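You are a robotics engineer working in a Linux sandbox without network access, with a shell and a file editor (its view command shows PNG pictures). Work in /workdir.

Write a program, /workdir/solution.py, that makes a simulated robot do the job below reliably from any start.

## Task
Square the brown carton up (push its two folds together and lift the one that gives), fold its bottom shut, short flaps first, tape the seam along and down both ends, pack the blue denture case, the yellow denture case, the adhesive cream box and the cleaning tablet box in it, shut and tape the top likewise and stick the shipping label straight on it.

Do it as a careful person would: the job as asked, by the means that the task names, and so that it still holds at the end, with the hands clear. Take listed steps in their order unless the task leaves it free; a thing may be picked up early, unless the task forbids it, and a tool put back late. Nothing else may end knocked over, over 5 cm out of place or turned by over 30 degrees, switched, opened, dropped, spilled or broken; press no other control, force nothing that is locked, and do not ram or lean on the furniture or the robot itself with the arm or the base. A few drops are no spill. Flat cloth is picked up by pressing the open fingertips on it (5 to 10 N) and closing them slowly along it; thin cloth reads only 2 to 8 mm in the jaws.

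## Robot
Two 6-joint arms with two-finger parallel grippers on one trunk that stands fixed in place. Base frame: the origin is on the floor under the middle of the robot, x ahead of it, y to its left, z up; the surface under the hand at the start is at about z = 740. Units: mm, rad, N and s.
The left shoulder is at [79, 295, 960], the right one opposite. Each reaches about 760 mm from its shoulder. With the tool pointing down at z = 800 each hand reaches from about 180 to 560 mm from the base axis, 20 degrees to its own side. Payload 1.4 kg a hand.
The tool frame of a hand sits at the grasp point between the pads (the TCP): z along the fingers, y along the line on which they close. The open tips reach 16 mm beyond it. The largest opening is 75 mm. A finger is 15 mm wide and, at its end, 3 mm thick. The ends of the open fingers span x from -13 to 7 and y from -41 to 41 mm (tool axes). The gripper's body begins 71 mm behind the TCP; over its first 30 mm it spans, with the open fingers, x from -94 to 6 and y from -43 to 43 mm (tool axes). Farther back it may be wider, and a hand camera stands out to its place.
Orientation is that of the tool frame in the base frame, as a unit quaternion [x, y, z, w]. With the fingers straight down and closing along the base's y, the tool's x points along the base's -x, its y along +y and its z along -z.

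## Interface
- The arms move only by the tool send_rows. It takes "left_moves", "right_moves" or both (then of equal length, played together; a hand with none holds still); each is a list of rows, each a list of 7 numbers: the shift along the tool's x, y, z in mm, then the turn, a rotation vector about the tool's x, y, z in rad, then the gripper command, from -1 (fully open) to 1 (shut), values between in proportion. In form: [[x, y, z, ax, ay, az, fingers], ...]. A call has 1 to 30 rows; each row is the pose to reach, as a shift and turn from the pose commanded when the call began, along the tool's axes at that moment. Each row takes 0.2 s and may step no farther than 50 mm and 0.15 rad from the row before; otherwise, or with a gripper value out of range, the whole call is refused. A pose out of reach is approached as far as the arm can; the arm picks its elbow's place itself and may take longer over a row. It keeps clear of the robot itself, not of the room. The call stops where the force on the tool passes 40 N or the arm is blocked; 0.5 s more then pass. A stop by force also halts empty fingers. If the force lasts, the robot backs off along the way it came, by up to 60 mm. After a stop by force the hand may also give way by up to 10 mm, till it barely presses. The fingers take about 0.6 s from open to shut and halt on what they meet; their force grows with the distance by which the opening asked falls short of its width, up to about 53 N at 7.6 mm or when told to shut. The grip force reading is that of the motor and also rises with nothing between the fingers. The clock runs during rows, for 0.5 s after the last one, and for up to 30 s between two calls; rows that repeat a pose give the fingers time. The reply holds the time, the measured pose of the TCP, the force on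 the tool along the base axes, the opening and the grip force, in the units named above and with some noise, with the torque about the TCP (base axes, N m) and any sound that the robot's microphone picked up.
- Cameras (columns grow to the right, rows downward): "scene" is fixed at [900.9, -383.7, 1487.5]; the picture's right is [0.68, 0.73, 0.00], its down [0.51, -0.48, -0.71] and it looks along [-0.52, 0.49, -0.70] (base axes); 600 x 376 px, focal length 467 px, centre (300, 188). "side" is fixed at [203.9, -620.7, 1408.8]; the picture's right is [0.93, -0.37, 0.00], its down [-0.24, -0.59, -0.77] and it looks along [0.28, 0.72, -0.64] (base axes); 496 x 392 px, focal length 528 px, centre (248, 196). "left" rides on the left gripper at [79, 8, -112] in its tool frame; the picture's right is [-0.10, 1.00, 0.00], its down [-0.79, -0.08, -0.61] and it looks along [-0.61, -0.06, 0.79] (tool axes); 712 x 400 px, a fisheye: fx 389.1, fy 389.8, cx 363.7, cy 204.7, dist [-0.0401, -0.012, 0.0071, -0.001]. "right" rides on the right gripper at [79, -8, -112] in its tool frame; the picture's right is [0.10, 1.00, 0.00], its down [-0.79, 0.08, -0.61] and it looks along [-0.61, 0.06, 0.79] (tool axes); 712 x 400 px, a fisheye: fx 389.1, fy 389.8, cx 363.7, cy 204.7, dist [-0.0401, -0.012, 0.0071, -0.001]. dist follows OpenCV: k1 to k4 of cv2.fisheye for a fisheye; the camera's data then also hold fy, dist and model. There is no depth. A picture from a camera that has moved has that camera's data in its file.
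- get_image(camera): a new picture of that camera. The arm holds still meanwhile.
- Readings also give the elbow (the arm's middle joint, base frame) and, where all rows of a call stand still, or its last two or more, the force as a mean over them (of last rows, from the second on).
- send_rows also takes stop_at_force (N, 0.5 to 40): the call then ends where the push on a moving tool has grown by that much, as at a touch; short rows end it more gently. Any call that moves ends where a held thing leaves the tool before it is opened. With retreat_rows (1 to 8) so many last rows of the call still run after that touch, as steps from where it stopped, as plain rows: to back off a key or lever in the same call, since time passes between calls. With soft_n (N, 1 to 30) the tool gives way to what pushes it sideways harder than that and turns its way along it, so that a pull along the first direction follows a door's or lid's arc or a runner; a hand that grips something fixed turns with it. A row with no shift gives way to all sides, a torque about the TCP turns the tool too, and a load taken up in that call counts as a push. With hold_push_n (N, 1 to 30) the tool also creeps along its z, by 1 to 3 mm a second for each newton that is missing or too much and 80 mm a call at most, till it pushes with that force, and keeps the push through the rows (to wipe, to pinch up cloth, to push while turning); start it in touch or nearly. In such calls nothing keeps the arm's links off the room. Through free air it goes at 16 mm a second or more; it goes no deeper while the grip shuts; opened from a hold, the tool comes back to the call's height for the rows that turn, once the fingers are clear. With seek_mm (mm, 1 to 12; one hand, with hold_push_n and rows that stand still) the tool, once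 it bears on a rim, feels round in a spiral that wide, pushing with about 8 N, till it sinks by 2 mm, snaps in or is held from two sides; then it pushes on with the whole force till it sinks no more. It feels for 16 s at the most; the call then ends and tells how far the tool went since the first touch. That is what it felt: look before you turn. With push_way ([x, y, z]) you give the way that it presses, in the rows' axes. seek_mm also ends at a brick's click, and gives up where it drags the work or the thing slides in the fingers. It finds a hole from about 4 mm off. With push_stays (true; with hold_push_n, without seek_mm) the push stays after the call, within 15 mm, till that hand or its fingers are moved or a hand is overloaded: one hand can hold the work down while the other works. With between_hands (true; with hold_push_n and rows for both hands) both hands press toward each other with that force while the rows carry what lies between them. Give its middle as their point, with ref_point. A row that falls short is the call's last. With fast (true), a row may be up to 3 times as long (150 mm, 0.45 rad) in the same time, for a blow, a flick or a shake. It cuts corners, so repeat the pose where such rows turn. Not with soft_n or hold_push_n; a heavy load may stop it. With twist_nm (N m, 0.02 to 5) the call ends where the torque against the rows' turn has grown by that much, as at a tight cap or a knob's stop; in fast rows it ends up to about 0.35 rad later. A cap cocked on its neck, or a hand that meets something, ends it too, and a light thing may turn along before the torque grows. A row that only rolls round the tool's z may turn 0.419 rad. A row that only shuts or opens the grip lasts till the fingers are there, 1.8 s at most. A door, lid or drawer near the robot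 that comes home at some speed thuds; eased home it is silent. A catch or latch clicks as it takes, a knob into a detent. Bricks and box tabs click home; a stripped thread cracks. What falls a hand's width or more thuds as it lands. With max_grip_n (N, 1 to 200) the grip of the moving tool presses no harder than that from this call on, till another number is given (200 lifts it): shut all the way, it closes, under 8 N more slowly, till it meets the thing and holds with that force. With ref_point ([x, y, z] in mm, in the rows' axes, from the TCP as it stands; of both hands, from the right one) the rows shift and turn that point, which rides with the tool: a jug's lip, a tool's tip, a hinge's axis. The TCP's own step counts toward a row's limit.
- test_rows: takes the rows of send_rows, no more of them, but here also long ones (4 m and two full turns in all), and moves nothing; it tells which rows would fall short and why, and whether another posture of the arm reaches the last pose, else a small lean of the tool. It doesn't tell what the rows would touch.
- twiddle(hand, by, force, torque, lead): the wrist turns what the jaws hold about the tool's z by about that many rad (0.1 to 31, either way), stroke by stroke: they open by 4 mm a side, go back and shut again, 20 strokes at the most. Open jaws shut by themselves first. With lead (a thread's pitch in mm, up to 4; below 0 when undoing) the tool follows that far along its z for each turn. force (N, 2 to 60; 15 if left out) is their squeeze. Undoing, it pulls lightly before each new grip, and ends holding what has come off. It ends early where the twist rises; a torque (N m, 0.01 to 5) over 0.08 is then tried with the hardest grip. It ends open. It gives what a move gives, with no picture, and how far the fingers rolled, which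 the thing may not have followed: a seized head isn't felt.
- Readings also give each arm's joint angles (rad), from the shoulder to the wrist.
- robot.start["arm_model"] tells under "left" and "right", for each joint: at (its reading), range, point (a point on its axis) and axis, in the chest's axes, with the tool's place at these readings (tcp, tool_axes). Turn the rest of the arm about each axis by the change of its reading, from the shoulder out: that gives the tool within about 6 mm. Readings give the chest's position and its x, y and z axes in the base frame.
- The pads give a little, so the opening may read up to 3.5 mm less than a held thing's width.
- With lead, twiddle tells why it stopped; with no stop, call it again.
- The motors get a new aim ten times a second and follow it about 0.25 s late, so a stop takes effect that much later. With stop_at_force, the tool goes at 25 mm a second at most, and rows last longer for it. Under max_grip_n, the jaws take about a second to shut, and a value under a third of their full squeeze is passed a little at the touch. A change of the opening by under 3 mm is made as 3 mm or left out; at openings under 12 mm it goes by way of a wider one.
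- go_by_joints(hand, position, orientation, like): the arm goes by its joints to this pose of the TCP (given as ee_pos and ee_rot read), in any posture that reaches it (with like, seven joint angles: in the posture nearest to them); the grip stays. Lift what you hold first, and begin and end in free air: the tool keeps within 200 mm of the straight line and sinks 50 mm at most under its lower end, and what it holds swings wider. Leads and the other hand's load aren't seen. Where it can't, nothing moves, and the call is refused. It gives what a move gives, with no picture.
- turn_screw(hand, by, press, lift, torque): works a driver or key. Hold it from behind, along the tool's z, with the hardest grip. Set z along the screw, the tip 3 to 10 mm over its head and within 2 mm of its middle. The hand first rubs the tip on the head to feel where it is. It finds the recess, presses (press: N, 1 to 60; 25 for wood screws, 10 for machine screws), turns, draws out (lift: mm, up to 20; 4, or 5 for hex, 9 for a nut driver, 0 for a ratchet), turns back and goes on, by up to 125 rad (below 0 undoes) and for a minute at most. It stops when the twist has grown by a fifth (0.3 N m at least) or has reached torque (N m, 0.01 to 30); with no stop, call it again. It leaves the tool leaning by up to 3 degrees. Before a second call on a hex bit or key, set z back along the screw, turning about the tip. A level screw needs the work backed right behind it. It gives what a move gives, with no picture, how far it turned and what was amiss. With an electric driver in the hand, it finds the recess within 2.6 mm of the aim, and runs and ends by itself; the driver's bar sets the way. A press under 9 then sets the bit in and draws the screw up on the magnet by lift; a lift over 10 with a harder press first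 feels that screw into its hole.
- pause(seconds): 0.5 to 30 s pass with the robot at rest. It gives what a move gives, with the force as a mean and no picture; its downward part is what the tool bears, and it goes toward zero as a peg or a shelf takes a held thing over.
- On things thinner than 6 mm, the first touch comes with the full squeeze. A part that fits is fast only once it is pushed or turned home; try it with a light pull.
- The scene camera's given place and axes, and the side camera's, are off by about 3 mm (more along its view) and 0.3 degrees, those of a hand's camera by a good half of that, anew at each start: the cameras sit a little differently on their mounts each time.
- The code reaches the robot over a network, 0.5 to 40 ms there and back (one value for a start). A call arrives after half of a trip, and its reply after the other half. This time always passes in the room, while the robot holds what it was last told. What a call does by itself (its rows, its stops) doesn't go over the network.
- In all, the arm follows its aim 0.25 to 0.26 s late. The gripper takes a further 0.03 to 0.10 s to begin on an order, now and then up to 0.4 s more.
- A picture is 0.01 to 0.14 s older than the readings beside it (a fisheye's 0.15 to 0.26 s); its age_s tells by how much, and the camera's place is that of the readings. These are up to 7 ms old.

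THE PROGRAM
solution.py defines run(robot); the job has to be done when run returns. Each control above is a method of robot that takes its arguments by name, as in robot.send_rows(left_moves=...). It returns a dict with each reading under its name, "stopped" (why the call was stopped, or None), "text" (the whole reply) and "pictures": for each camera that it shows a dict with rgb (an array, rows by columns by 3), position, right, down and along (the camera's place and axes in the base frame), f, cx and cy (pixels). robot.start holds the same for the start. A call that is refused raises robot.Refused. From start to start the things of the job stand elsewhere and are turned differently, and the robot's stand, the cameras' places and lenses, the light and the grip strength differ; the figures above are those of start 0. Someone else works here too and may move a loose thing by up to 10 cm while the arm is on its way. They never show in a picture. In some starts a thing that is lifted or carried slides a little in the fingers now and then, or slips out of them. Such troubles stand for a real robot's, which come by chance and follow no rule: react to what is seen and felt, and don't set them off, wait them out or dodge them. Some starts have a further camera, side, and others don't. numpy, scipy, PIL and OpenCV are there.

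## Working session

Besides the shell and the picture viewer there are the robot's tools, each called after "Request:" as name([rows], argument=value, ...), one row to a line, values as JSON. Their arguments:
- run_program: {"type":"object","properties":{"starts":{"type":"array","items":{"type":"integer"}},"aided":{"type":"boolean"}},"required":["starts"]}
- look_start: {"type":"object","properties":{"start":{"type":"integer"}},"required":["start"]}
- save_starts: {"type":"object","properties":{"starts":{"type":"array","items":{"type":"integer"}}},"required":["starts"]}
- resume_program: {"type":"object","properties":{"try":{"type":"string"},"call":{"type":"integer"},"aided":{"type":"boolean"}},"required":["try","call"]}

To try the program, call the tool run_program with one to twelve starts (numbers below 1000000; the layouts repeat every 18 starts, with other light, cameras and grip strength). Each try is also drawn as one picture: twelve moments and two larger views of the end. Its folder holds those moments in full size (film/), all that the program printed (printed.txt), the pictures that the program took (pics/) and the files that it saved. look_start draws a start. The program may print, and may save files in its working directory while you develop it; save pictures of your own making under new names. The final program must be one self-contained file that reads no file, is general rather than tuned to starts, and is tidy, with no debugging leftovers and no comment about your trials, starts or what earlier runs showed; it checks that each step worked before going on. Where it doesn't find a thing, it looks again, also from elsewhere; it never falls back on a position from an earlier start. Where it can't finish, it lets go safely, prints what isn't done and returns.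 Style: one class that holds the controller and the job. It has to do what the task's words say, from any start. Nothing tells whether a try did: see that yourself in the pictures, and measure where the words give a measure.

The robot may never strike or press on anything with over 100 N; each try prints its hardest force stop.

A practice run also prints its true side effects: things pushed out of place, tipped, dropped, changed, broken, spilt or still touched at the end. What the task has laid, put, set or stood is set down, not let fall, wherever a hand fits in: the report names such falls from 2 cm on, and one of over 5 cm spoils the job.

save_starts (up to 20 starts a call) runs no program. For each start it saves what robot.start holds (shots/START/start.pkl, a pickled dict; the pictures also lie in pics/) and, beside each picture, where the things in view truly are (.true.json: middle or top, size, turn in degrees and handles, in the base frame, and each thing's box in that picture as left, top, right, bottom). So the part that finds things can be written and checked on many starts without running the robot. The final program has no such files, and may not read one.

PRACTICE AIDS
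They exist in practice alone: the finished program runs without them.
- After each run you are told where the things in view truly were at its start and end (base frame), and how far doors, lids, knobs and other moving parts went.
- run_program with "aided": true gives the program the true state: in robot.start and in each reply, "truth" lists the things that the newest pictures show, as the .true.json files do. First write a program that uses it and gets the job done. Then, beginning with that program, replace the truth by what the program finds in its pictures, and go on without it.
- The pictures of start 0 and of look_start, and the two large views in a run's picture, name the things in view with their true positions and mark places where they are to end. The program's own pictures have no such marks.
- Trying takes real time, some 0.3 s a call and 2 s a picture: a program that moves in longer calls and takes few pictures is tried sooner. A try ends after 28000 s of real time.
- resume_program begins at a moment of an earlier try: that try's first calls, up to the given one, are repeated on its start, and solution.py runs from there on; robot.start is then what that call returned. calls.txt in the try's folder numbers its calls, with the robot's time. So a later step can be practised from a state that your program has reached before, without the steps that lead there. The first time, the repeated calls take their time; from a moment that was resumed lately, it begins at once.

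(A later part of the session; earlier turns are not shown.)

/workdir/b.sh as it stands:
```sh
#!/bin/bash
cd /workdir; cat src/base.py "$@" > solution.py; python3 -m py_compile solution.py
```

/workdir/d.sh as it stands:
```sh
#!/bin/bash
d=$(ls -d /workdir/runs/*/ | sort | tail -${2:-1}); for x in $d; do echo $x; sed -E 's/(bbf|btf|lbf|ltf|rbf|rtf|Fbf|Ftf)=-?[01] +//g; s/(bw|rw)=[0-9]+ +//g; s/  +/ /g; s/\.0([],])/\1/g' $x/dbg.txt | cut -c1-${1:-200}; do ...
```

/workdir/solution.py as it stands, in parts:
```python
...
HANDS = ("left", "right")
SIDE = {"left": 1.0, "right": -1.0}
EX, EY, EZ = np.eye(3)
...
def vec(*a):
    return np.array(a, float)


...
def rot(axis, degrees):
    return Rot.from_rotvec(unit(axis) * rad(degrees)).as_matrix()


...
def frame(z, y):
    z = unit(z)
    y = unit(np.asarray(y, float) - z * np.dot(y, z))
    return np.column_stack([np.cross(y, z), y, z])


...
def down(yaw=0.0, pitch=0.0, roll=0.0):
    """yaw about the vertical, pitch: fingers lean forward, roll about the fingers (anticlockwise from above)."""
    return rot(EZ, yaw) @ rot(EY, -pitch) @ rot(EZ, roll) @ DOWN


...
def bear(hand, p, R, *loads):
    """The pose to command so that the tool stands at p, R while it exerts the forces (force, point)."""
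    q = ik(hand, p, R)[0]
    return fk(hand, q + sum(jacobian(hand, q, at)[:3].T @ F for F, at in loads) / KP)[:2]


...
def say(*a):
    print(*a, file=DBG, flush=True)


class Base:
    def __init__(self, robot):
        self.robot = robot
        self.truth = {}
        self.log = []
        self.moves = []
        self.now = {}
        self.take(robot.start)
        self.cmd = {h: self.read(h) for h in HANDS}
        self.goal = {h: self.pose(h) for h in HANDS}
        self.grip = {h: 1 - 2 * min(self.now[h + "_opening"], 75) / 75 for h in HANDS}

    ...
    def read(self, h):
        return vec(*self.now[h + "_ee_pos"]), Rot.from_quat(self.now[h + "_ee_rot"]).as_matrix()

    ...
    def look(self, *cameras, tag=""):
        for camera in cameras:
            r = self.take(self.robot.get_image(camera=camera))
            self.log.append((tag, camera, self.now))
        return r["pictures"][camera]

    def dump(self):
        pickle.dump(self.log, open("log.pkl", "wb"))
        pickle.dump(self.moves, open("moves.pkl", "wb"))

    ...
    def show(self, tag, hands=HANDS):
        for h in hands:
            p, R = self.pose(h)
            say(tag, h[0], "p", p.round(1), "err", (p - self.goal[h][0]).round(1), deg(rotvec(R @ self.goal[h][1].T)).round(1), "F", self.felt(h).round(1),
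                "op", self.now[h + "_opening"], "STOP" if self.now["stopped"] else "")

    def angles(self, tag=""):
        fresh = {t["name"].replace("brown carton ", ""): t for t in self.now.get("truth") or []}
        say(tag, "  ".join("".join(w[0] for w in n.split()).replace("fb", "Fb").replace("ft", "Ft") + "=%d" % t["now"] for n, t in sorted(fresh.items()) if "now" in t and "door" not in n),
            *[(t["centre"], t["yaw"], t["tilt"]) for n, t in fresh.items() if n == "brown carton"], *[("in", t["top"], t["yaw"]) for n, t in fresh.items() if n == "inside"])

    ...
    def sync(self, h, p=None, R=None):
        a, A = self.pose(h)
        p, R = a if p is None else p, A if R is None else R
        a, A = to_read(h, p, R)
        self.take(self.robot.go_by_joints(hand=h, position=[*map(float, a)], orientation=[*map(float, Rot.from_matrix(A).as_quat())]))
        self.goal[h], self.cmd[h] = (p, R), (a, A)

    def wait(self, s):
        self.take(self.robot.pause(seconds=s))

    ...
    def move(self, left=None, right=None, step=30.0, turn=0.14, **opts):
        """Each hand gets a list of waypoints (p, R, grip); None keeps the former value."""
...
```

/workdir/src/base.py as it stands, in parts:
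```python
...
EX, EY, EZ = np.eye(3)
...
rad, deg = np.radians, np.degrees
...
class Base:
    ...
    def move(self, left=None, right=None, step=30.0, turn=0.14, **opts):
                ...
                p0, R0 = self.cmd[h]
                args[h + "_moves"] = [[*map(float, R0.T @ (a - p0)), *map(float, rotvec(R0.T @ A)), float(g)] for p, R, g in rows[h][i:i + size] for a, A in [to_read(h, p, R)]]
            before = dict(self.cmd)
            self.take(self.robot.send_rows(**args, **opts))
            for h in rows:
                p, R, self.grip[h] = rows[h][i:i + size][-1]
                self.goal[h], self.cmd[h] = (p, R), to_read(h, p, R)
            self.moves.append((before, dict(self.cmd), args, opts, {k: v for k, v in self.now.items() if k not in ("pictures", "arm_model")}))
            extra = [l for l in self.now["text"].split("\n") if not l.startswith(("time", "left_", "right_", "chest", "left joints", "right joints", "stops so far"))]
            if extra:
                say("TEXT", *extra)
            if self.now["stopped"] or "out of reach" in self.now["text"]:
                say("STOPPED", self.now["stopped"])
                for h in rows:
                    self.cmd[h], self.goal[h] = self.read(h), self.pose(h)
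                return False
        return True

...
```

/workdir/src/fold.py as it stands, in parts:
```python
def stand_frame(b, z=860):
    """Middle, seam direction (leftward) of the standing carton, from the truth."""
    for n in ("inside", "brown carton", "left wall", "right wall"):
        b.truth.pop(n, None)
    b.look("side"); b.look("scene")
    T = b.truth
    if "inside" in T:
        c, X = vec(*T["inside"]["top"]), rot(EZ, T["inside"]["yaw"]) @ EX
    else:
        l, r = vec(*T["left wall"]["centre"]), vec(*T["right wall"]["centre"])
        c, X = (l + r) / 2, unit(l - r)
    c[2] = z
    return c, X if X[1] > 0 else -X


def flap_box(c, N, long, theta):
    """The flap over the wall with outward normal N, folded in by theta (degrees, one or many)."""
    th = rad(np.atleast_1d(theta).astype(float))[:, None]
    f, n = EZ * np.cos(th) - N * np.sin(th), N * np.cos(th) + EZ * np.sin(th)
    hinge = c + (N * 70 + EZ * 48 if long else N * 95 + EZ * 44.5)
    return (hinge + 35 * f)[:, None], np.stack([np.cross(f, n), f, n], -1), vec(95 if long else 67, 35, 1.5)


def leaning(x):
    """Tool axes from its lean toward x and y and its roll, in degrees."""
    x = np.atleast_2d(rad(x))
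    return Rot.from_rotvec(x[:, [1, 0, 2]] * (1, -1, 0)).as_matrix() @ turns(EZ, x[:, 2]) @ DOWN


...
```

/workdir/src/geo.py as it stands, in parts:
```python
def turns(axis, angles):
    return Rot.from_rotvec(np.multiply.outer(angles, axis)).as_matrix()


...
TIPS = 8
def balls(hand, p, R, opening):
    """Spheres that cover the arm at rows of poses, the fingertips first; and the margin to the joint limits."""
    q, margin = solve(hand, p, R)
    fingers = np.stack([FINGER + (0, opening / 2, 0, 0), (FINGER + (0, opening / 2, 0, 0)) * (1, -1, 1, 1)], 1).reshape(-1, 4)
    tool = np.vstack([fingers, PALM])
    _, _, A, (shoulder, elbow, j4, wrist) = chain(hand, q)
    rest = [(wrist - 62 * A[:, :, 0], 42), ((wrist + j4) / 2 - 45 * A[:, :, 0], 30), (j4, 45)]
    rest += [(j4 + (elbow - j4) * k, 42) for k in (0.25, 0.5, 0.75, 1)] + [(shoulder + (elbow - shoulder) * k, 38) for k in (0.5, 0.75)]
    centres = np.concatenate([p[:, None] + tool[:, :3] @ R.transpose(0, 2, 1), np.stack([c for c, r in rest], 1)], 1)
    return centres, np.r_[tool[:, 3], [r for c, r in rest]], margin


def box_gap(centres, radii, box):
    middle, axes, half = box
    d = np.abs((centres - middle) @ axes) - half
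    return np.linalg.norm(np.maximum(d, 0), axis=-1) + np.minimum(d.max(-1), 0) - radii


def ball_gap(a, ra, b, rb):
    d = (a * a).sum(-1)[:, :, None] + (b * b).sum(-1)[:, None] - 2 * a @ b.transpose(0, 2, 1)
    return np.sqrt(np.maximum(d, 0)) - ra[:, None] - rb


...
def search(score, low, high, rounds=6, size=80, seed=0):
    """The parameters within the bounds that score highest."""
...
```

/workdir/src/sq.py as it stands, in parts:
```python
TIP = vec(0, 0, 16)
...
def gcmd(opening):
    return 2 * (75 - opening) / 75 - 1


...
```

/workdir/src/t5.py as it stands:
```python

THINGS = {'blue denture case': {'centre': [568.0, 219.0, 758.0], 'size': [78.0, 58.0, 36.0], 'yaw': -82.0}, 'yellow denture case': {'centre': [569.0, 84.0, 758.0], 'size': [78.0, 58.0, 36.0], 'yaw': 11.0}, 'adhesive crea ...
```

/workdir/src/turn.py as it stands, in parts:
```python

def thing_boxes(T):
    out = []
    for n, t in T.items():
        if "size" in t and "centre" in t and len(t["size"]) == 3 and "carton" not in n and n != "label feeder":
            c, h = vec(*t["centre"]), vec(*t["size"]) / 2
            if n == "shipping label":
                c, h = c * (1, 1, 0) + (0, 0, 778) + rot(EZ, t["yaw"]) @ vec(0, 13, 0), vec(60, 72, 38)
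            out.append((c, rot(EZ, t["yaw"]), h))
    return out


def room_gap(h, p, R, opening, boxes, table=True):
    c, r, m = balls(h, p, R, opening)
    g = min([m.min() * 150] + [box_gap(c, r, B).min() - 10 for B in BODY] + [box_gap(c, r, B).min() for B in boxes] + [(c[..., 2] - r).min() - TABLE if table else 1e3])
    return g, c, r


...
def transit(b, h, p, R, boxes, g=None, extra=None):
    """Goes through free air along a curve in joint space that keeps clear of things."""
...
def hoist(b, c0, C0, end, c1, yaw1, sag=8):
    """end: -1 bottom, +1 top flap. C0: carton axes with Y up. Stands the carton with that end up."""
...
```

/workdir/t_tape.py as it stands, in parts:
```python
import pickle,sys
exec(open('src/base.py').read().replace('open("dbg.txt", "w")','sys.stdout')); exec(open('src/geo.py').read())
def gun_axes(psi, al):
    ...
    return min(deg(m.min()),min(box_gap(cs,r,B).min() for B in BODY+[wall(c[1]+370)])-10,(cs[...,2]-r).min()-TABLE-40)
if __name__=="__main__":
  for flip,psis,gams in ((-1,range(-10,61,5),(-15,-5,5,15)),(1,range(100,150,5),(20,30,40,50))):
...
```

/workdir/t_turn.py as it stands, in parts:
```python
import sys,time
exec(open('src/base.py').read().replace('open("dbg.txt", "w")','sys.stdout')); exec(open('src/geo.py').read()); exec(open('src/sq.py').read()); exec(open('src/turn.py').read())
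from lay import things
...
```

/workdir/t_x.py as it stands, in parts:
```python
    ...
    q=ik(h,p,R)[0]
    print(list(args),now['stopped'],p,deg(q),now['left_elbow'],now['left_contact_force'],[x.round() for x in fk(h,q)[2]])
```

```bash
cd /workdir && python3 - <<'E'
s=open('src/geo.py').read()
s=s.replace("""    rest += [(j4 + (elbow - j4) * k, 42) for k in (0.25, 0.5, 0.75, 1)] + [(shoulder""","""    knee = j4 - 230 * (A @ turns(EY, -q[:, 3]))[:, :, 2]
    rest += [(j4 + (knee - j4) * k, 42) for k in (0.25, 0.5, 0.75, 1)] + [(elbow, 48)] + [(shoulder""")
open('src/geo.py','w').write(s)
s=open('src/turn.py').read()
s=s.replace("""def thing_boxes(T):
    out = []""","""def thing_boxes(T):
    out = [T["wall"]] if "wall" in T else []""").replace("""        if "size" in t and "centre" in t""","""        if n != "wall" and "size" in t and "centre" in t""")
open('src/turn.py','w').write(s)
open('src/t5.py','a').write("THINGS['wall'] = (vec(395, 111, 1200) + rot(EZ, 4) @ vec(0, 885, 0), rot(EZ, 4), vec(2000, 500, 1000))\n")
E
cat > src/flaps.py <<'E'


def clearance(P, avoid, touch, opening=None, others=()):
    """Least gap of the hands at the rows of poses P; what they are to touch counts from the fingertips back."""
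    gaps, S = [], list(others)
    for h, (p, R) in P.items():
        g, cs, rs = room_gap(h, p, R, (opening or {}).get(h, 0), avoid)
        reach = np.minimum(np.linalg.norm(cs - (p + R @ TIP)[:, None], axis=-1) / 150, 1)
        gaps += [g] + [(box_gap(cs, rs, B) / reach)[:, TIPS:].min() for B in touch.get(h, ())] + [ball_gap(cs, rs, *s).min() - 5 for s in S]
        S.append((cs, rs))
    return min(gaps)


def held(b, h):
    return balls(h, b.goal[h][0][None], b.goal[h][1][None], (1 - b.grip[h]) * 37.5)[:2]


def body_box(c, X, tall=48):
    return c, np.column_stack([X, np.cross(EZ, X), EZ]), vec(95, 70, tall)


def flap_path(c, N, long, thetas, x, r=52):
    """x: lean and roll at the start, their change, and the shift along the hinge."""
    k = np.linspace(0, 1, len(thetas))[:, None]
    m, A, _ = flap_box(c, N, long, thetas)
    R = leaning(x[:3] + k * np.r_[x[3:5], 0])
    return m[:, 0] + A[:, :, 1] * (r - 35) + A[:, :, 2] * 3 + np.cross(EZ, N) * x[5] - R @ TIP, R


LOW, HIGH = (-40, -60, -180, -30, -30), (60, 60, 180, 30, 30)


def fold_shorts(b, c, X, top=128, hold=10):
    boxes = thing_boxes(b.truth)
    Y = np.cross(EZ, X)
    thetas = np.linspace(-20, top, 9)
    longs = [flap_box(c, Y * s, True, 0) for s in (-1, 1)]
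    found = []
    for s in (-1, 1):
        N = {h: X * s * SIDE[h] for h in HANDS}
        flaps = {h: flap_box(c, N[h], False, thetas) for h in HANDS}
        poses = lambda x, N=N: {"left": flap_path(c, N["left"], False, thetas, np.r_[x[:5], x[10]]), "right": flap_path(c, N["right"], False, thetas, np.r_[x[5:10], -x[10]])}
        x, sc = search(lambda x: min(clearance(poses(x), boxes + longs, {h: list(flaps.values()) for h in HANDS}), 25) - 0.02 * np.abs(x[[3, 4, 8, 9]]).sum() - 0.1 * abs(x[10]),
                       LOW + LOW + (-25,), HIGH + HIGH + (25,), rounds=25, size=100)
        say("shorts", s, x.round(), sc)
        found.append((sc, N, poses(x)))
    sc, N, P = max(found, key=lambda f: f[0])
    for h in HANDS:
        transit(b, h, P[h][0][0] + N[h] * 10, P[h][1][0], boxes + [body_box(c, X, 120)], 1)
    W = lambda k, f=0: {h: bear(h, P[h][0][k], P[h][1][k], (-EZ * f, P[h][0][k])) for h in HANDS}
    for k in range(9):
        b.move(**W(k), step=8)
    b.move(**W(8, 3), step=8); b.show("held"); b.angles()
    b.wait(hold)
    for k in (6, 4, 3):
        b.move(**W(k), step=12)
    b.move(**{h: (b.goal[h][0] + EZ * 50 + N[h] * 25,) for h in HANDS}, step=15)
    b.angles("free")


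def fold_longs(b, c, X):
    """X points away from the robot. The right hand ends holding both long flaps."""
    boxes = thing_boxes(b.truth)
    Y = np.cross(EZ, X)
    thetas = np.linspace(-20, 90, 8)
    body = body_box(c, X)
    flaps = {h: flap_box(c, Y * SIDE[h], True, thetas) for h in HANDS}
    early = flap_box(c, Y, True, thetas[:6])
    def first(x):
        R = (rot(X, x[6]) @ frame(-EZ, X * np.sign(x[8])))[None]
        return {"left": flap_path(c, Y, True, thetas[:6], x[:6], 45), "right": (c + EZ * 47 + Y * x[7] - R @ TIP, R)}
    x, sc = search(lambda x: min(clearance(first(x), boxes, {"left": [early], "right": [early, flap_box(c, -Y, True, -15)]}, {"right": 75}), 25) - 0.1 * abs(x[5]),
                   LOW + (-15, -30, -45, -1), HIGH + (15, 30, 0, 1), rounds=20, size=100)
    say("first", x.round(), sc)
    P = first(x)
    own = [body_box(c, X, 120)]
    (p, R), (q, Q) = P["left"], P["right"]
    transit(b, "left", p[0] + Y * 15, R[0], boxes + own, 1)
    transit(b, "right", q[0] + EZ * 90, Q[0], boxes + own, -1)
    b.move(right=(q[0] + EZ * 25,), step=15)
    b.move(right=bear("right", q[0], Q[0], (-EZ * 2, q[0])), step=6); b.angles("shorts down"); b.show("hold", ["right"])
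    for k in range(6):
        b.move(left=(p[k], R[k]), step=8); b.angles(round(thetas[k]))
    b.look("scene", "side")
    b.move(right=(q[0] + EZ * 90 - Y * 10, Q[0]), step=15); b.angles("out")
    return x
E
cat > e13.py <<'E'

def run(robot):
    b = Base(robot)
    b.truth.update(THINGS)
    b.sync("left"); b.sync("right")
    v = rot(EZ, 5) @ EY; u = np.cross(v, EZ)
    c = vec(395, 104, 813)
    C0 = np.column_stack([v, EZ, u])
    own = [(c, C0, vec(95, 70, 120))]
    transit(b, "right", vec(300, -250, 1000), down(0, 20), thing_boxes(b.truth) + own)
    hoist(b, c, C0, -1, vec(400, 70, 0), -63)
    c, X = stand_frame(b); say(c, X)
    fold_shorts(b, c, X)
    c, X = stand_frame(b); say(c, X)
    fold_longs(b, c, X)
    b.dump()
E
./b.sh src/geo.py src/sq.py src/turn.py src/fold.py src/flaps.py src/t5.py e13.py
cat > fake.py <<'E'
"""Runs solution.py against an ideal robot, to see the plans' scores: fake.py run_dir call"""
import sys, pickle, numpy as np
from scipy.spatial.transform import Rotation as Rot
class Fake:
    Refused = Exception
    def __init__(s, poses, truth=()):
        s.P = poses; s.truth = list(truth); s.start = s.reply()
    def reply(s):
        r = dict(stopped=None, text="", pictures={c: None for c in ("left", "right", "scene", "side")}, truth=s.truth)
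        for h, (p, R) in s.P.items():
            r.update({h + "_ee_pos": list(p), h + "_ee_rot": list(Rot.from_matrix(R).as_quat()), h + "_opening": 20.0, h + "_contact_force": [0, 0, 0]})
        return r
    def send_rows(s, left_moves=None, right_moves=None, **k):
        for h, m in (("left", left_moves), ("right", right_moves)):
            if m:
                p, R = s.P[h]; s.P[h] = p + R @ m[-1][:3], R @ Rot.from_rotvec(m[-1][3:6]).as_matrix()
        return s.reply()
    def go_by_joints(s, hand, position, orientation, **k):
        s.P[hand] = np.array(position), Rot.from_quat(orientation).as_matrix(); return s.reply()
    def pause(s, **k): return s.reply()
    def get_image(s, **k): return s.reply()
if __name__ == "__main__":
    import solution as S
    S.DBG = sys.stdout
    S.Base.show = S.Base.angles = S.Base.dump = lambda *a, **k: None
    if len(sys.argv) > 1:
        c = eval(sys.argv[1]); S.stand_frame = lambda b, z=860: (S.vec(c[0], c[1], z), S.rot(S.EZ, c[2]) @ S.EX)
    S.run(Fake({"left": (S.vec(330, 300, 1000), S.down()), "right": (S.vec(300, -250, 1000), S.down())}))
E
time python3 fake.py "(400,70,27)" 2>&1 | cut -c1-260
```

```text
transit right 0 [ 31.  36.  42.  47.  52.  57.  62.  67.  72.  77.  83.  88.  93.  98. 103. 108. 113. 118. 124. 129. 134.]
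TEXT 
hoist [((array([20.48, 41.69,  9.17]), np.float64(-38.94655244733564)), 'left', -1), ((array([ 26.35,  15.67, -22.33]), np.float64(16.42581213094236)), 'left', 1), ((array([ 34.43,  29.77, -37.21]), np.float64(20.743729610654363)), 'right', -1), ((array([ 10. 
transit right -6 [134. 155. 162. 153. 137. 115.  94.  75.  59.  46.  38.  35.  37.  40.  41.  41.  41.  37.  33.  30.  26.]
TEXT 
TEXT 
TEXT 
TEXT 
TEXT 
TEXT 
TEXT 
TEXT 
TEXT 
TEXT 
TEXT 
[400.  70. 860.] [0.89 0.45 0.  ]
shorts -1 [ 43. -24.  16.  -7.  -6.  33.  28.  21. -17. -10. -25.] -11.13578635218299
shorts 1 [ 20.  15. -25.  -3. -23.  59.  34.  14. -30. -19.  -0.] -0.6377390642914452
transit left -4 [ 26.  33.  38.  42.  44.  45.  45.  44.  42.  39.  36.  32.  27.  22.  17.  12.   7.   2.  -3.  -8. -12.]
TEXT 
transit right -8 [15. 25. 29. 34. 41. 44. 48. 52. 47. 43. 40. 38. 36. 36. 37. 39. 39. 38. 36. 33. 29.]
TEXT 
TEXT 
TEXT 
TEXT 
TEXT 
TEXT 
TEXT 
TEXT 
TEXT 
TEXT 
TEXT 
TEXT 
TEXT 
TEXT 
TEXT 
[400.  70. 860.] [0.89 0.45 0.  ]
first [ 58. -46.   9.   4.   4.  -0.  28. -15.  -1.] 24.999951597865802
transit left -4 [-32.  -2.  14.  13.  15.  18.  22.  26.  28.  30.  30.  28.  25.  19.  11.   1.   5.  12.  19.  25.  32.]
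TEXT 
TEXT 
transit right -1 [  8.  10.  14.  18.  18.  18.  18.  18.  18.  18.  17.  17.  17.  16.  15.  14.  12.  -5. -27. -50. -72.]
TEXT 
TEXT 
TEXT 
TEXT 
TEXT 
TEXT 
TEXT 
TEXT 
TEXT 
OUT OF REACH right -0.20781351741164666 [ 40.4   56.3   13.76  99.91  62.84 -74.9 ]
TEXT 
real	0m32.625s
user	0m30.931s
sys	0m1.835s
```

```bash
cd /workdir && python3 - <<'E'
s=open('src/flaps.py').read()
s=s[:s.index("def fold_shorts")]+'''def grip_flap(b, c, X, c1=None, X1=None):
    """The right hand takes the right long flap, and sets the carton to c1, X1."""
    boxes = thing_boxes(b.truth)
    c1, X1 = (c, X) if c1 is None else (c1, X1)
    def poses(x):
        out = []
        for m, A, up, lean in ((c, X, 50, 0), (c, X, 0, 0), (c1, X1, 3, 8), (c1, X1, 0, 8)):
            N = np.cross(A, EZ)
            D = rot(A, lean)
            R = D @ frame(-EZ * np.cos(rad(x[0])) + A * np.sin(rad(x[0])), N * np.sign(x[2]))
            out.append((m + N * 70 + EZ * (48 + up) + D @ EZ * 55 + A * x[1], R))
        return map(np.array, zip(*out))
    def score(x):
        p, R = poses(x)
        shorts = [flap_box(c, X * s, False, 0) for s in (-1, 1)]
        cs, rs, _ = balls("right", p[3:], R[3:], 4)
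        return min(room_gap("right", p, R, 50, boxes)[0], clearance({"right": (p[:2], R[:2])}, shorts, {}, {"right": 50}) + 10, 25) + 0.2 * (((c1 - cs[0]) @ np.cross(EZ, X1) - rs).min()) - 0.05 * abs(x[1])
    x, sc = search(score, (-45, -45, -1), (45, 45, 1), rounds=5, size=42)
    say("grip", x.round(), sc)
    p, R = poses(x)
    transit(b, "right", p[0], R[0], boxes + [body_box(c, X, 118)], gcmd(50))
    b.move(right=(p[1], R[1]), step=12)
    b.move(right=[(None, None, 1)] * 4); b.angles("gripped")
    b.move(right=[(p[2], R[2]), (p[3], R[3])], step=10, turn=0.06); b.angles("set")


def fold_shorts(b, c, X, top=128, hold=6):
    boxes = thing_boxes(b.truth)
    Y = np.cross(EZ, X)
    thetas = np.linspace(-20, top, 9)
    longs = [flap_box(c, Y * s, True, 0) for s in (-1, 1)]
    for N, other in ((-X, 0), (X, 75)):
        flap = flap_box(c, N, False, thetas)
        still = [held(b, "right")]
        x, sc = search(lambda x: min(clearance({"left": flap_path(c, N, False, thetas, x)}, boxes + longs, {"left": [flap, flap_box(c, -N, False, other)]}, None, still), 25)
                       - 0.02 * np.abs(x[3:5]).sum() - 0.1 * abs(x[5]), LOW + (-40,), HIGH + (40,), rounds=12, size=60)
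        say("short", x.round(), sc)
        p, R = flap_path(c, N, False, thetas, x)
        transit(b, "left", p[0] + N * 10, R[0], boxes + [body_box(c, X, 120)], 1)
        b.move(left=list(zip(p, R)), step=8)
        b.move(left=bear("left", p[-1], R[-1], (-EZ * 2.5, p[-1])), step=8); b.show("held", ["left"]); b.angles()
        b.wait(hold)
        b.move(left=[(p[k], R[k]) for k in (6, 4)] + [(p[4] + EZ * 50, R[3])], step=15)
        b.angles("free")


def fold_longs(b, c, X):
    """X points away from the robot. The right hand ends holding both long flaps."""
    boxes = thing_boxes(b.truth)
    Y = np.cross(EZ, X)
    own = [body_box(c, X, 120)]
    thetas = np.linspace(-20, 90, 8)
    flaps = {h: flap_box(c, Y * SIDE[h], True, thetas) for h in HANDS}
    early = flap_box(c, -Y, True, np.r_[-20, thetas[:5]])
    def first(x):
        R = rot(X, x[6]) @ rot(Y, x[9]) @ frame(-EZ, X * np.sign(x[8]))
        p, A = flap_path(c, -Y, True, thetas, x[:6], 45)
        q = c + EZ * 40 + Y * x[7] - R @ TIP + np.outer([1, 0, 0, 0, 0, 0], EZ * 50)
        return {"right": (p[[0, 0, 1, 2, 3, 4]], A[[0, 0, 1, 2, 3, 4]]), "left": (q, np.repeat(R[None], 6, 0))}, p, A
    def score(x):
        P, p, A = first(x)
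        return min(clearance(P, boxes, {"right": [early], "left": [early, flap_box(c, Y, True, 0)]}, {"left": 75}), clearance({"right": (p, A)}, boxes, {"right": [flaps["right"]]}), 25) - 0.1 * abs(x[5]) - 0.3 * abs(x[9])
    x, sc = search(score, LOW + (-30, -45, -10, -1, -15), HIGH + (30, 20, 45, 1, 15), rounds=20, size=80)
    say("first", x.round(), sc)
    P, p, R = first(x)
    q, Q = P["left"]
    b.move(right=[(None, None, gcmd(35))] * 3)
    b.move(right=(b.goal["right"][0] + EZ * 45 - b.goal["right"][1][:, 2] * 10,), step=12)
    transit(b, "right", p[0] - Y * 15, R[0], boxes + own, 1)
    transit(b, "left", q[0] + EZ * 35, Q[0], boxes + [body_box(c, X, 70), flap_box(c, Y, True, 0), flap_box(c, -Y, True, 0)], -1)
    b.move(left=(q[0],), step=15)
    b.move(left=bear("left", q[1], Q[1], (-EZ * 2, q[1])), step=8); b.angles("shorts down"); b.show("hold", ["left"])
    for k in range(5):
        b.move(right=(p[k], R[k]), step=8); b.angles(round(thetas[k]))
    b.look("scene")
    b.move(left=(q[0] + EZ * 35 + Y * 20, Q[0]), step=15); b.angles("out")
    # second flap
    still = [balls("right", p[-1:], R[-1:], 0)[:2]]
    x, sc = search(lambda x: min(clearance({"left": flap_path(c, Y, True, thetas, x, 40)}, boxes, {"left": [flaps["left"]]}, None, still), 25) - 0.02 * np.abs(x[3:5]).sum() - 0.1 * abs(x[5]),
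                   LOW + (-60,), HIGH + (60,), rounds=12, size=60)
    say("second", x.round(), sc)
    q, Q = flap_path(c, Y, True, thetas, x, 40)
    transit(b, "left", q[0] + Y * 15, Q[0], boxes + own, 1)
    b.move(right=list(zip(p[5:], R[5:])) + [bear("right", p[-1], R[-1], (-EZ * 6, p[-1]))], step=8); b.angles("right shut")
    b.move(left=list(zip(q, Q)) + [bear("left", q[-1], Q[-1], (-EZ * 6, q[-1]))], step=8); b.angles("left shut"); b.show("both")
    b.look("scene", "side")
    b.wait(20); b.angles()
    b.move(left=[(q[k], Q[k]) for k in (6, 4, 2)] + [(q[2] + EZ * 40 + Y * 40, Q[2])], right=[(p[k], R[k]) for k in (6, 4, 2)] + [(p[2] + EZ * 40 - Y * 40, R[2])], step=12); b.angles("free")
'''
open('src/flaps.py','w').write(s)
s=open('src/fold.py').read()
s=s.replace("return c, X if X[1] > 0 else -X","return c, X if X[1] + X[0] > 0 else -X")
open('src/fold.py','w').write(s)
s=open('src/base.py').read()
s=s.replace('split("\\n") if not l.startswith','split("\\n") if l and not l.startswith')
open('src/base.py','w').write(s)
s=open('e13.py').read()
s=s.replace("""    fold_shorts(b, c, X)
""","""    grip_flap(b, c, X, vec(400, 70, 860), rot(EZ, 27) @ EX)
    c, X = stand_frame(b); say(c, X)
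    fold_shorts(b, c, X)
""").replace("""    hoist(b""","""    transit(b, "left", vec(300, 330, 1000), down(0, 20), thing_boxes(b.truth) + own)
    hoist(b""")
open('e13.py','w').write(s)
E
./b.sh src/geo.py src/sq.py src/turn.py src/fold.py src/flaps.py src/t5.py e13.py;time python3 fake.py "(400,70,27)" 2>&1 | cut -c1-160
```

```text
transit right 0 [ 31.  36.  42.  47.  52.  57.  62.  67.  72.  77.  83.  88.  93.  98. 103. 108. 113. 118. 124. 129. 134.]
transit left 0 [ 26.  32.  37.  43.  48.  53.  59.  64.  69.  75.  80.  86.  91.  96. 102. 107. 113. 117. 116. 114. 113.]
hoist [((array([20.48, 41.69,  9.17]), np.float64(-38.94655244733564)), 'left', -1), ((array([ 26.35,  15.67, -22.33]), np.float64(16.42581213094236)), 'left', 
transit right -6 [134. 155. 162. 153. 137. 115.  94.  75.  59.  46.  38.  35.  37.  40.  41.  41.  41.  37.  33.  30.  26.]
[400.  70. 860.] [0.89 0.45 0.  ]
grip [24.  0. -1.] 33.801068405891826
transit right 0 [34. 34. 34. 33. 33. 32. 32. 31. 30. 29. 29. 28. 27. 26. 25. 24. 23. 22. 21. 19. 18.]
[400.  70. 860.] [0.89 0.45 0.  ]
short [ 53. -12. -70. -30.  -0.  -9.] 12.223261643683637
transit left -10 [113. 122. 117. 107.  83.  63.  49.  41.  40.  41.  40.  39.  40.  40.  38.  37.  36.  33.  31.  27.  20.]
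short [ 13.   7.  33. -13.  -6.   1.] 1.1371189685292797
transit left -7 [ 5. 23. 39. 42. 38. 34. 36. 37. 38. 39. 41. 41. 42. 39. 37. 38. 40. 34. 19. 15.  6.]
[400.  70. 860.] [0.89 0.45 0.  ]
first [-12.  57.  21.  17.   1.   1. -18.  20.   1.  -0.] 21.99756008174054
transit right -3 [16. 22. 24. 25. 27. 28. 29. 30. 31. 32. 33. 34. 34. 33. 33. 32. 30. 29. 27. 24. 22.]
transit left -1 [-32. -25. -18. -12.  -5.   2.   9.  15.  22.  23.  24.  24.  25.  26.  27.  29.  31.  33.  36.  38.  41.]
second [ 28. -58.  13.   0.   4.  -0.] 24.896819270666146
transit left -5 [ 3.  9. 12. 13. 13. 14. 15. 19. 24. 28. 27. 27. 26. 26. 25. 25. 24. 23. 21. 18. 14.]
real	0m27.789s
user	0m25.072s
sys	0m2.766s
```

Request:
resume_program(try="runs/026_start5", call=42, aided=true)

```text
start 5: the program ran to its end; ended at 252 s after 55 calls; force stops 0; side effects: none; picture: runs/030_start5/film.png
truly, at the start (base frame, mm): blue denture case middle [568.0, 219.0, 758.0], turned -82.0 degrees; brown carton inside top [348.0, 178.0, 813.0], turned -86.0 degrees; yellow denture case middle [569.0, 84.0, 758.0], turned 11.0 degrees; adhesive cream box middle [366.0, -171.0, 752.0], turned 144.0 degrees; cleaning tablet box middle [573.0, -31.0, 757.0], turned -102.0 degrees; shipping label middle [530.0, -160.0, 815.0], turned -86.0 degrees; brown carton left bottom flap middle [308.0, 200.0, 748.0], turned to 0.0 degrees (shut 90.0, open 0.0); brown carton left wall middle [388.0, 206.0, 748.0], turned to 2.0 degrees (shut 90.0, open 0.0); brown carton front bottom flap middle [306.0, 175.0, 742.0], turned to 0.0 degrees (shut 90.0, open 0.0); brown carton left top flap middle [468.0, 211.0, 748.0], turned to 0.0 degrees (shut 90.0, open 0.0); brown carton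 front top flap middle [474.0, 187.0, 742.0], turned to 0.0 degrees (shut 90.0, open 0.0); brown carton back bottom flap middle [316.0, 35.0, 751.0], turned to 0.0 degrees (shut 90.0, open 0.0); brown carton back wall middle [400.0, 41.0, 751.0], turned to 178.0 degrees (shut 90.0, open 0.0); red tape gun middle [418.0, 395.0, 769.0], turned 9.0 degrees; brown carton right bottom flap middle [322.0, 10.0, 744.0], turned to -0.0 degrees (shut 90.0, open 0.0); brown carton right wall middle [402.0, 16.0, 744.0], turned to 2.0 degrees (shut 90.0, open 0.0)
truly, at the end (base frame, mm): brown carton middle [380.0, 161.0, 859.0], turned -148.0 degrees; blue denture case middle [568.0, 219.0, 758.0], turned -82.0 degrees; brown carton inside top [418.0, 100.0, 901.0], turned -148.0 degrees; yellow denture case middle [577.0, 81.0, 758.0], turned 12.0 degrees; adhesive cream box middle [366.0, -171.0, 752.0], turned 144.0 degrees; cleaning tablet box middle [573.0, -31.0, 757.0], turned -102.0 degrees; shipping label middle [530.0, -160.0, 815.0], turned -86.0 degrees; brown carton front bottom flap middle [390.0, 144.0, 937.0], turned to 34.2 degrees (shut 90.0, open 0.0); brown carton back bottom flap middle [442.0, 27.0, 943.0], turned to -6.3 degrees (shut 90.0, open 0.0); brown carton left bottom flap middle [497.0, 149.0, 938.0], turned to -8.8 degrees (shut 90.0, open 0.0); brown carton right bottom flap middle [328.0, 44.0, 939.0], turned to 0.0 degrees (shut 90.0, open 0.0); brown carton back wall middle [440.0, 30.0, 859.0], turned to 97.9 degrees (shut 90.0, open 0.0); brown carton left wall middle [492.0, 147.0, 859.0], turned to 82.1 degrees (shut 90.0, open 0.0); brown carton right wall middle [328.0, 44.0, 859.0], turned to 82.1 degrees (shut 90.0, open 0.0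); brown carton front top flap middle [380.0, 160.0, 775.0], turned to 1.2 degrees (shut 90.0, open 0.0); brown carton left top flap middle [492.0, 147.0, 779.0], turned to -0.2 degrees (shut 90.0, open 0.0)
truly, parts that move: brown carton left bottom flap turns from 90 (shut) to 0 (open) degrees: 0 at the start, -20.5 to 0 on the way, -8.8 at the end; brown carton left wall turns from 90 (shut) to 0 (open) degrees: 2 at the start, 2 to 89.4 on the way, 82.1 at the end; brown carton front bottom flap turns from 90 (shut) to 0 (open) degrees: 0 at the start, 0 to 65.5 on the way, 34.2 at the end; brown carton left top flap turns from 90 (shut) to 0 (open) degrees: 0 at the start, -0.2 to 0.2 on the way, -0.2 at the end; brown carton front top flap turns from 90 (shut) to 0 (open) degrees: 0 at the start, 0 to 1.2 on the way, 1.2 at the end; brown carton back bottom flap turns from 90 (shut) to 0 (open) degrees: 0 at the start, -26.9 to 1.5 on the way, -6.3 at the end; brown carton back wall turns from 90 (shut) to 0 (open) degrees: 178 at the start, 90.6 to 178 on the way, 97.9 at the end; brown carton right bottom flap turns from 90 (shut) to 0 (open) degrees: -0 at the start, -0 to 8.5 on the way, 0 at the end
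```

```bash
cd /workdir && ./d.sh 170 | grep -v "^transit"
```

```text
/workdir/runs/030_start5/
hoist [((array([20.48, 41.69, 9.17]), np.float64(-38.94655244733564)), 'left', -1), ((array([ 26.35, 15.67, -22.33]), np.float64(16.42581213094236)), 'left', 1), ((array(
in lw=89 ([395, 104, 742], -85, 0)
shut bbf=-26 lw=88 ([400, 108, 747], -87, 5)
shut r p [312.8 59.6 940. ] err [ 1.8 0.3 -0.1] [-0. -1.1 -0.5] F [-1.5 -0.1 -0.7] op 2.7 
2 bbf=-21 lw=63 ([374, 170, 809], -120, 37) ('in', [382, 165, 892], -120.0)
2 r p [ 328. 78.7 1002.3] err [ 2.1 -4.1 5.8] [-0.7 -2.3 0.2] F [-1. 0.9 -2.4] op 2.7 
3 bbf=-10 lw=76 ([349, 233, 873], -153, 78) ('in', [377, 179, 929], -153.0)
3 r p [ 344.6 89.9 1021.2] err [-2.3 -2.5 -1.9] [-0.9 -0.3 0.7] F [-0.4 0.4 -0. ] op 2.7 
4 bbf=-10 lw=78 ([347, 235, 857], -153, 79) ('in', [376, 180, 913], -153.0)
4 r p [ 347.6 92.2 1004.1] err [ 0.8 -0.2 -4. ] [-0.8 -0.2 0.4] F [-0.8 0.1 0.9] op 2.7 
5 bbf=-6 lw=78 ([361, 211, 859], -154, 84) ('in', [391, 151, 909], -154.0)
5 r p [365.6 60.7 995.3] err [ 0.2 4.8 -3.9] [ 0. 0.4 -0.1] F [-0.2 -0.7 1.5] op 2.7 
6 bbf=-2 lw=79 ([375, 186, 859], -154, 89) ('in', [406, 122, 903], -154.0)
6 r p [383. 28.7 981.2] err [ 0.1 7.1 -1.4] [ 1. 0.3 -0.1] F [-0.1 -1.3 1.1] op 2.7 
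7 btf=4 lw=79 ([383, 167, 872], -154, 95) ('in', [417, 99, 907], -154.0)
7 r p [394.6 1.2 975.2] err [-4. 10.5 16.2] [3.2 0.4 0.1] F [ 3.8 -0.2 -4.7] op 2.7 
open bbf=-7 lw=79 ([381, 170, 860], -154, 90) ('in', [413, 106, 902], -154.0)
free bbf=-7 lw=79 ([380, 168, 859], -153, 90) ('in', [413, 104, 901], -153.0)
[413. 104. 860.] [ 0.89 0.45 -0. ]
grip [31. -0. -0.] 33.702115512205616
gripped lw=80 ([379, 168, 859], -153, 90) ('in', [411, 104, 901], -153.0)
set bbf=-7 lw=80 ([369, 136, 859], -154, 90) ('in', [400, 71, 902], -154.0)
[400. 71. 860.] [ 0.9 0.44 -0. ]
short [ 48. 3. 25. -17. -1. 7.] 9.851621269900843
held l p [348.4 42.3 892.9] err [ 7. -4.2 12.6] [-1. -2.6 0.3] F [ 0.6 -1.1 -4.8] op 0.0 
 bbf=-7 lw=34 rbf=7 ([481, 120, 859], -155, 89) ('in', [511, 55, 902], -155.0)
free bbf=-7 lw=48 rbf=2 ([451, 133, 860], -155, 90) ('in', [481, 68, 902], -155.0)
short [ 13. 5. 31. -17. -3. 4.] 1.1432475025721758
held l p [463.1 94.7 922.3] err [16.7 -3.8 39. ] [-2.1 -7.1 0.2] F [ -1.9 -2.2 -12.2] op 0.0 
 bbf=-7 lbf=-20 lw=66 ([406, 138, 859], -155, 90) ('in', [436, 73, 901], -155.0)
OUT OF REACH left -0.023172101753120344 [26.33 40.31 42.66 89.33 96.47 56.92]
free bbf=-7 lbf=-8 lw=66 ([405, 138, 859], -155, 90) ('in', [436, 73, 901], -155.0)
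[436. 73. 860.] [ 0.91 0.42 -0. ]
first [ -6. 58. 27. 19. -4. 0. -18. 20. 1. 0.] 22.1134326859455
OUT OF REACH left -0.009614625932406362 [ 29.46 24.63 68.94 68.45 79.53 -34.15]
shorts down bbf=-7 lbf=-8 lw=66 ([404, 138, 859], -155, 90) ('in', [435, 73, 901], -155.0)
hold l p [424.3 98.7 913.9] err [2.2 0.7 4.7] [-0.1 -0.7 0.4] F [ 0.2 -0.5 -1.8] op 74.7 
-20 bbf=-7 lbf=-8 lw=66 ([404, 138, 859], -155, 90) ('in', [435, 73, 901], -155.0)
-4 bbf=-7 lbf=-8 lw=66 ([404, 138, 859], -155, 90) ('in', [435, 73, 901], -155.0)
11 bbf=-7 lbf=-8 lw=66 ([402, 141, 859], -153, 90) ('in', [435, 77, 901], -153.0)
27 bbf=-7 lbf=-8 lw=66 ([396, 151, 859], -151, 90) ('in', [430, 88, 901], -151.0)
43 bbf=-7 lbf=-8 lw=66 ([389, 159, 859], -149, 90) ('in', [426, 98, 901], -149.0)
out bbf=-7 lbf=-8 lw=66 ([389, 159, 859], -149, 90) ('in', [426, 98, 901], -149.0)
second [ 41. -35. 50. -0. -1. 0.] 24.968455643361136
right shut bbf=-6 Fbf=3 lbf=-8 lw=66 ([386, 164, 859], -149, 90) ('in', [423, 102, 901], -149.0)
left shut bbf=-6 Fbf=53 lbf=-10 lw=78 ([377, 178, 857], -149, 86) ('in', [412, 119, 904], -149.0)
both l p [431.9 105. 956.8] err [ 38.8 -14.6 72.4] [ -6. -15.2 -0.5] F [-0.3 -1.1 -9.5] op 0.0 
both r p [438.6 27.1 902.9] err [ 7.2 3.7 19.3] [ 2.1 -2. -0.1] F [ 0.4 2.1 -3.7] op 0.0 
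 bbf=-6 Fbf=65 lbf=-9 lw=82 ([369, 185, 856], -147, 85) ('in', [405, 128, 905], -147.0)
free bbf=-6 Fbf=34 lbf=-8 lw=82 ([380, 161, 859], -148, 90) ('in', [418, 100, 901], -148.0)
```

```bash
cd /workdir
cat > e13.py <<'E'

def run(robot):
    b = Base(robot)
    b.truth.update(THINGS)
    b.sync("left"); b.sync("right")
    c, X = stand_frame(b); say(c, X)
    own = [body_box(c, X, 120)]
    transit(b, "left", vec(300, 330, 1000), down(0, 20), thing_boxes(b.truth) + own)
    grip_flap(b, c, X, vec(400, 70, 860), rot(EZ, 27) @ EX)
    c, X = stand_frame(b); say(c, X)
    fold_longs(b, c, X)
    b.dump()
E
./b.sh src/geo.py src/sq.py src/turn.py src/fold.py src/flaps.py src/t5.py e13.py
```

```text
(no output)
```

Request:
resume_program(try="runs/028_start5", call=79, aided=true)

```text
start 5: the program ran to its end; ended at 286 s after 31 calls; force stops 0; side effects: none; picture: runs/031_start5/film.png
truly, at the start (base frame, mm): blue denture case middle [568.0, 219.0, 758.0], turned -82.0 degrees; brown carton inside top [348.0, 178.0, 813.0], turned -86.0 degrees; yellow denture case middle [569.0, 84.0, 758.0], turned 11.0 degrees; adhesive cream box middle [366.0, -171.0, 752.0], turned 144.0 degrees; cleaning tablet box middle [573.0, -31.0, 757.0], turned -102.0 degrees; shipping label middle [530.0, -160.0, 815.0], turned -86.0 degrees; brown carton left bottom flap middle [308.0, 200.0, 748.0], turned to 0.0 degrees (shut 90.0, open 0.0); brown carton left wall middle [388.0, 206.0, 748.0], turned to 2.0 degrees (shut 90.0, open 0.0); brown carton front bottom flap middle [306.0, 175.0, 742.0], turned to 0.0 degrees (shut 90.0, open 0.0); brown carton left top flap middle [468.0, 211.0, 748.0], turned to 0.0 degrees (shut 90.0, open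 0.0); brown carton front top flap middle [474.0, 187.0, 742.0], turned to 0.0 degrees (shut 90.0, open 0.0); brown carton back bottom flap middle [316.0, 35.0, 751.0], turned to 0.0 degrees (shut 90.0, open 0.0); brown carton back wall middle [400.0, 41.0, 751.0], turned to 178.0 degrees (shut 90.0, open 0.0); red tape gun middle [418.0, 395.0, 769.0], turned 9.0 degrees; brown carton right bottom flap middle [322.0, 10.0, 744.0], turned to -0.0 degrees (shut 90.0, open 0.0); brown carton right wall middle [402.0, 16.0, 744.0], turned to 2.0 degrees (shut 90.0, open 0.0)
truly, at the end (base frame, mm): brown carton middle [347.0, 139.0, 859.0], turned -151.0 degrees; blue denture case middle [568.0, 219.0, 758.0], turned -82.0 degrees; brown carton inside top [382.0, 77.0, 901.0], turned -151.0 degrees; yellow denture case middle [569.0, 84.0, 758.0], turned 11.0 degrees; adhesive cream box middle [366.0, -171.0, 752.0], turned 144.0 degrees; cleaning tablet box middle [573.0, -31.0, 757.0], turned -102.0 degrees; shipping label middle [530.0, -160.0, 815.0], turned -86.0 degrees; brown carton front bottom flap middle [359.0, 117.0, 931.0], turned to 46.6 degrees (shut 90.0, open 0.0); brown carton back bottom flap middle [413.0, 9.0, 943.0], turned to -4.1 degrees (shut 90.0, open 0.0); brown carton left bottom flap middle [432.0, 107.0, 904.0], turned to 88.5 degrees (shut 90.0, open 0.0); brown carton right bottom flap middle [326.0, 44.0, 907.0], turned to 83.9 degrees (shut 90.0, open 0.0); brown carton back wall middle [412.0, 11.0, 859.0], turned to 92.8 degrees (shut 90.0, open 0.0); brown carton left wall middle [464.0, 123.0, 859.0], turned to 87.2 degrees (shut 90.0, open 0.0); brown carton right wall middle [295.0, 28.0, 859.0], turned to 87.2 degrees (shut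 90.0, open 0.0); brown carton front top flap middle [349.0, 136.0, 775.0], turned to 6.5 degrees (shut 90.0, open 0.0); brown carton back top flap middle [411.0, 11.0, 775.0], turned to 0.5 degrees (shut 90.0, open 0.0)
truly, parts that move: brown carton left bottom flap turns from 90 (shut) to 0 (open) degrees: 0 at the start, 0 to 105 on the way, 88.5 at the end; brown carton left wall turns from 90 (shut) to 0 (open) degrees: 2 at the start, 2 to 89.4 on the way, 87.2 at the end; brown carton front bottom flap turns from 90 (shut) to 0 (open) degrees: 0 at the start, -0.7 to 84.9 on the way, 46.6 at the end; brown carton left top flap turns from 90 (shut) to 0 (open) degrees: 0 at the start, -0.1 to 0 on the way, -0.1 at the end; brown carton front top flap turns from 90 (shut) to 0 (open) degrees: 0 at the start, 0 to 6.5 on the way, 6.5 at the end; brown carton back bottom flap turns from 90 (shut) to 0 (open) degrees: 0 at the start, -7.7 to 0 on the way, -4.1 at the end; brown carton back wall turns from 90 (shut) to 0 (open) degrees: 178 at the start, 90.6 to 178 on the way, 92.8 at the end; brown carton right bottom flap turns from 90 (shut) to 0 (open) degrees: -0 at the start, -0 to 98.8 on the way, 83.9 at the end
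```

```bash
cd /workdir && ./d.sh 170 | grep -v "^transit"
```

```text
/workdir/runs/031_start5/
[359. 91. 860.] [-0.03 1. -0. ]
grip [45. -1. -0.] 33.37900387905384
gripped lbf=81 lw=87 rbf=74 ([283, 90, 859], -89, 90) ('in', [355, 92, 901], -89.0)
set bbf=-7 lbf=81 lw=87 rbf=74 ([365, 135, 859], -153, 90) ('in', [398, 71, 901], -153.0)
[398. 71. 860.] [ 0.89 0.45 -0. ]
first [-14. 51. 28. 11. 2. -1. -18. 20. 1. 0.] 21.94472070197262
shorts down bbf=-7 lbf=94 lw=87 rbf=93 ([365, 135, 859], -153, 90) ('in', [398, 71, 901], -153.0)
hold l p [386.3 94.5 920.4] err [ 3. -1.1 10.6] [-1. -1.2 0.2] F [ 0.8 -0.6 -4.4] op 75.0 
-20 bbf=-7 lbf=94 lw=87 rbf=93 ([365, 135, 859], -153, 90) ('in', [398, 71, 901], -153.0)
-4 bbf=-5 lbf=94 lw=87 rbf=93 ([365, 135, 859], -153, 90) ('in', [398, 71, 901], -153.0)
11 bbf=-2 lbf=95 lw=87 rbf=95 ([364, 138, 859], -153, 88) ('in', [396, 75, 903], -153.0)
27 lbf=97 lw=87 rbf=97 ([361, 143, 859], -153, 87) ('in', [393, 82, 905], -153.0)
43 Ftf=3 lbf=99 lw=87 rbf=98 ([358, 149, 858], -153, 85) ('in', [389, 89, 907], -153.0)
out bbf=-3 lbf=81 lw=87 rbf=74 ([355, 153, 858], -153, 82) ('in', [385, 94, 909], -153.0)
second [ 28. -58. 13. 0. 4. -0.] 24.896819270666146
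right shut bbf=-3 Fbf=4 lbf=81 lw=89 rbf=74 ([344, 159, 855], -150, 88) ('in', [379, 97, 899], -150.0)
left shut bbf=-3 btf=7 Fbf=16 lbf=81 lw=89 rbf=75 ([350, 148, 858], -150, 90) ('in', [385, 86, 900], -150.0)
both l p [390.1 106. 978. ] err [ 23.9 -12.4 85.6] [-11. -12.2 -3.4] F [ 7.5 -11.4 -20.3] op 0.0 
both r p [430.9 14.6 918.4] err [26.1 -9.4 28.4] [ 3.5 -3.8 -2.6] F [-1.7 7.6 -8.9] op 0.0 
 bbf=-3 Fbf=84 lbf=105 lw=87 rbf=89 ([325, 184, 849], -151, 74) ('in', [353, 134, 910], -151.0)
free bbf=-4 Fbf=46 Ftf=6 lbf=88 lw=87 rbf=83 ([347, 139, 859], -151, 90) ('in', [382, 77, 901], -151.0)
```

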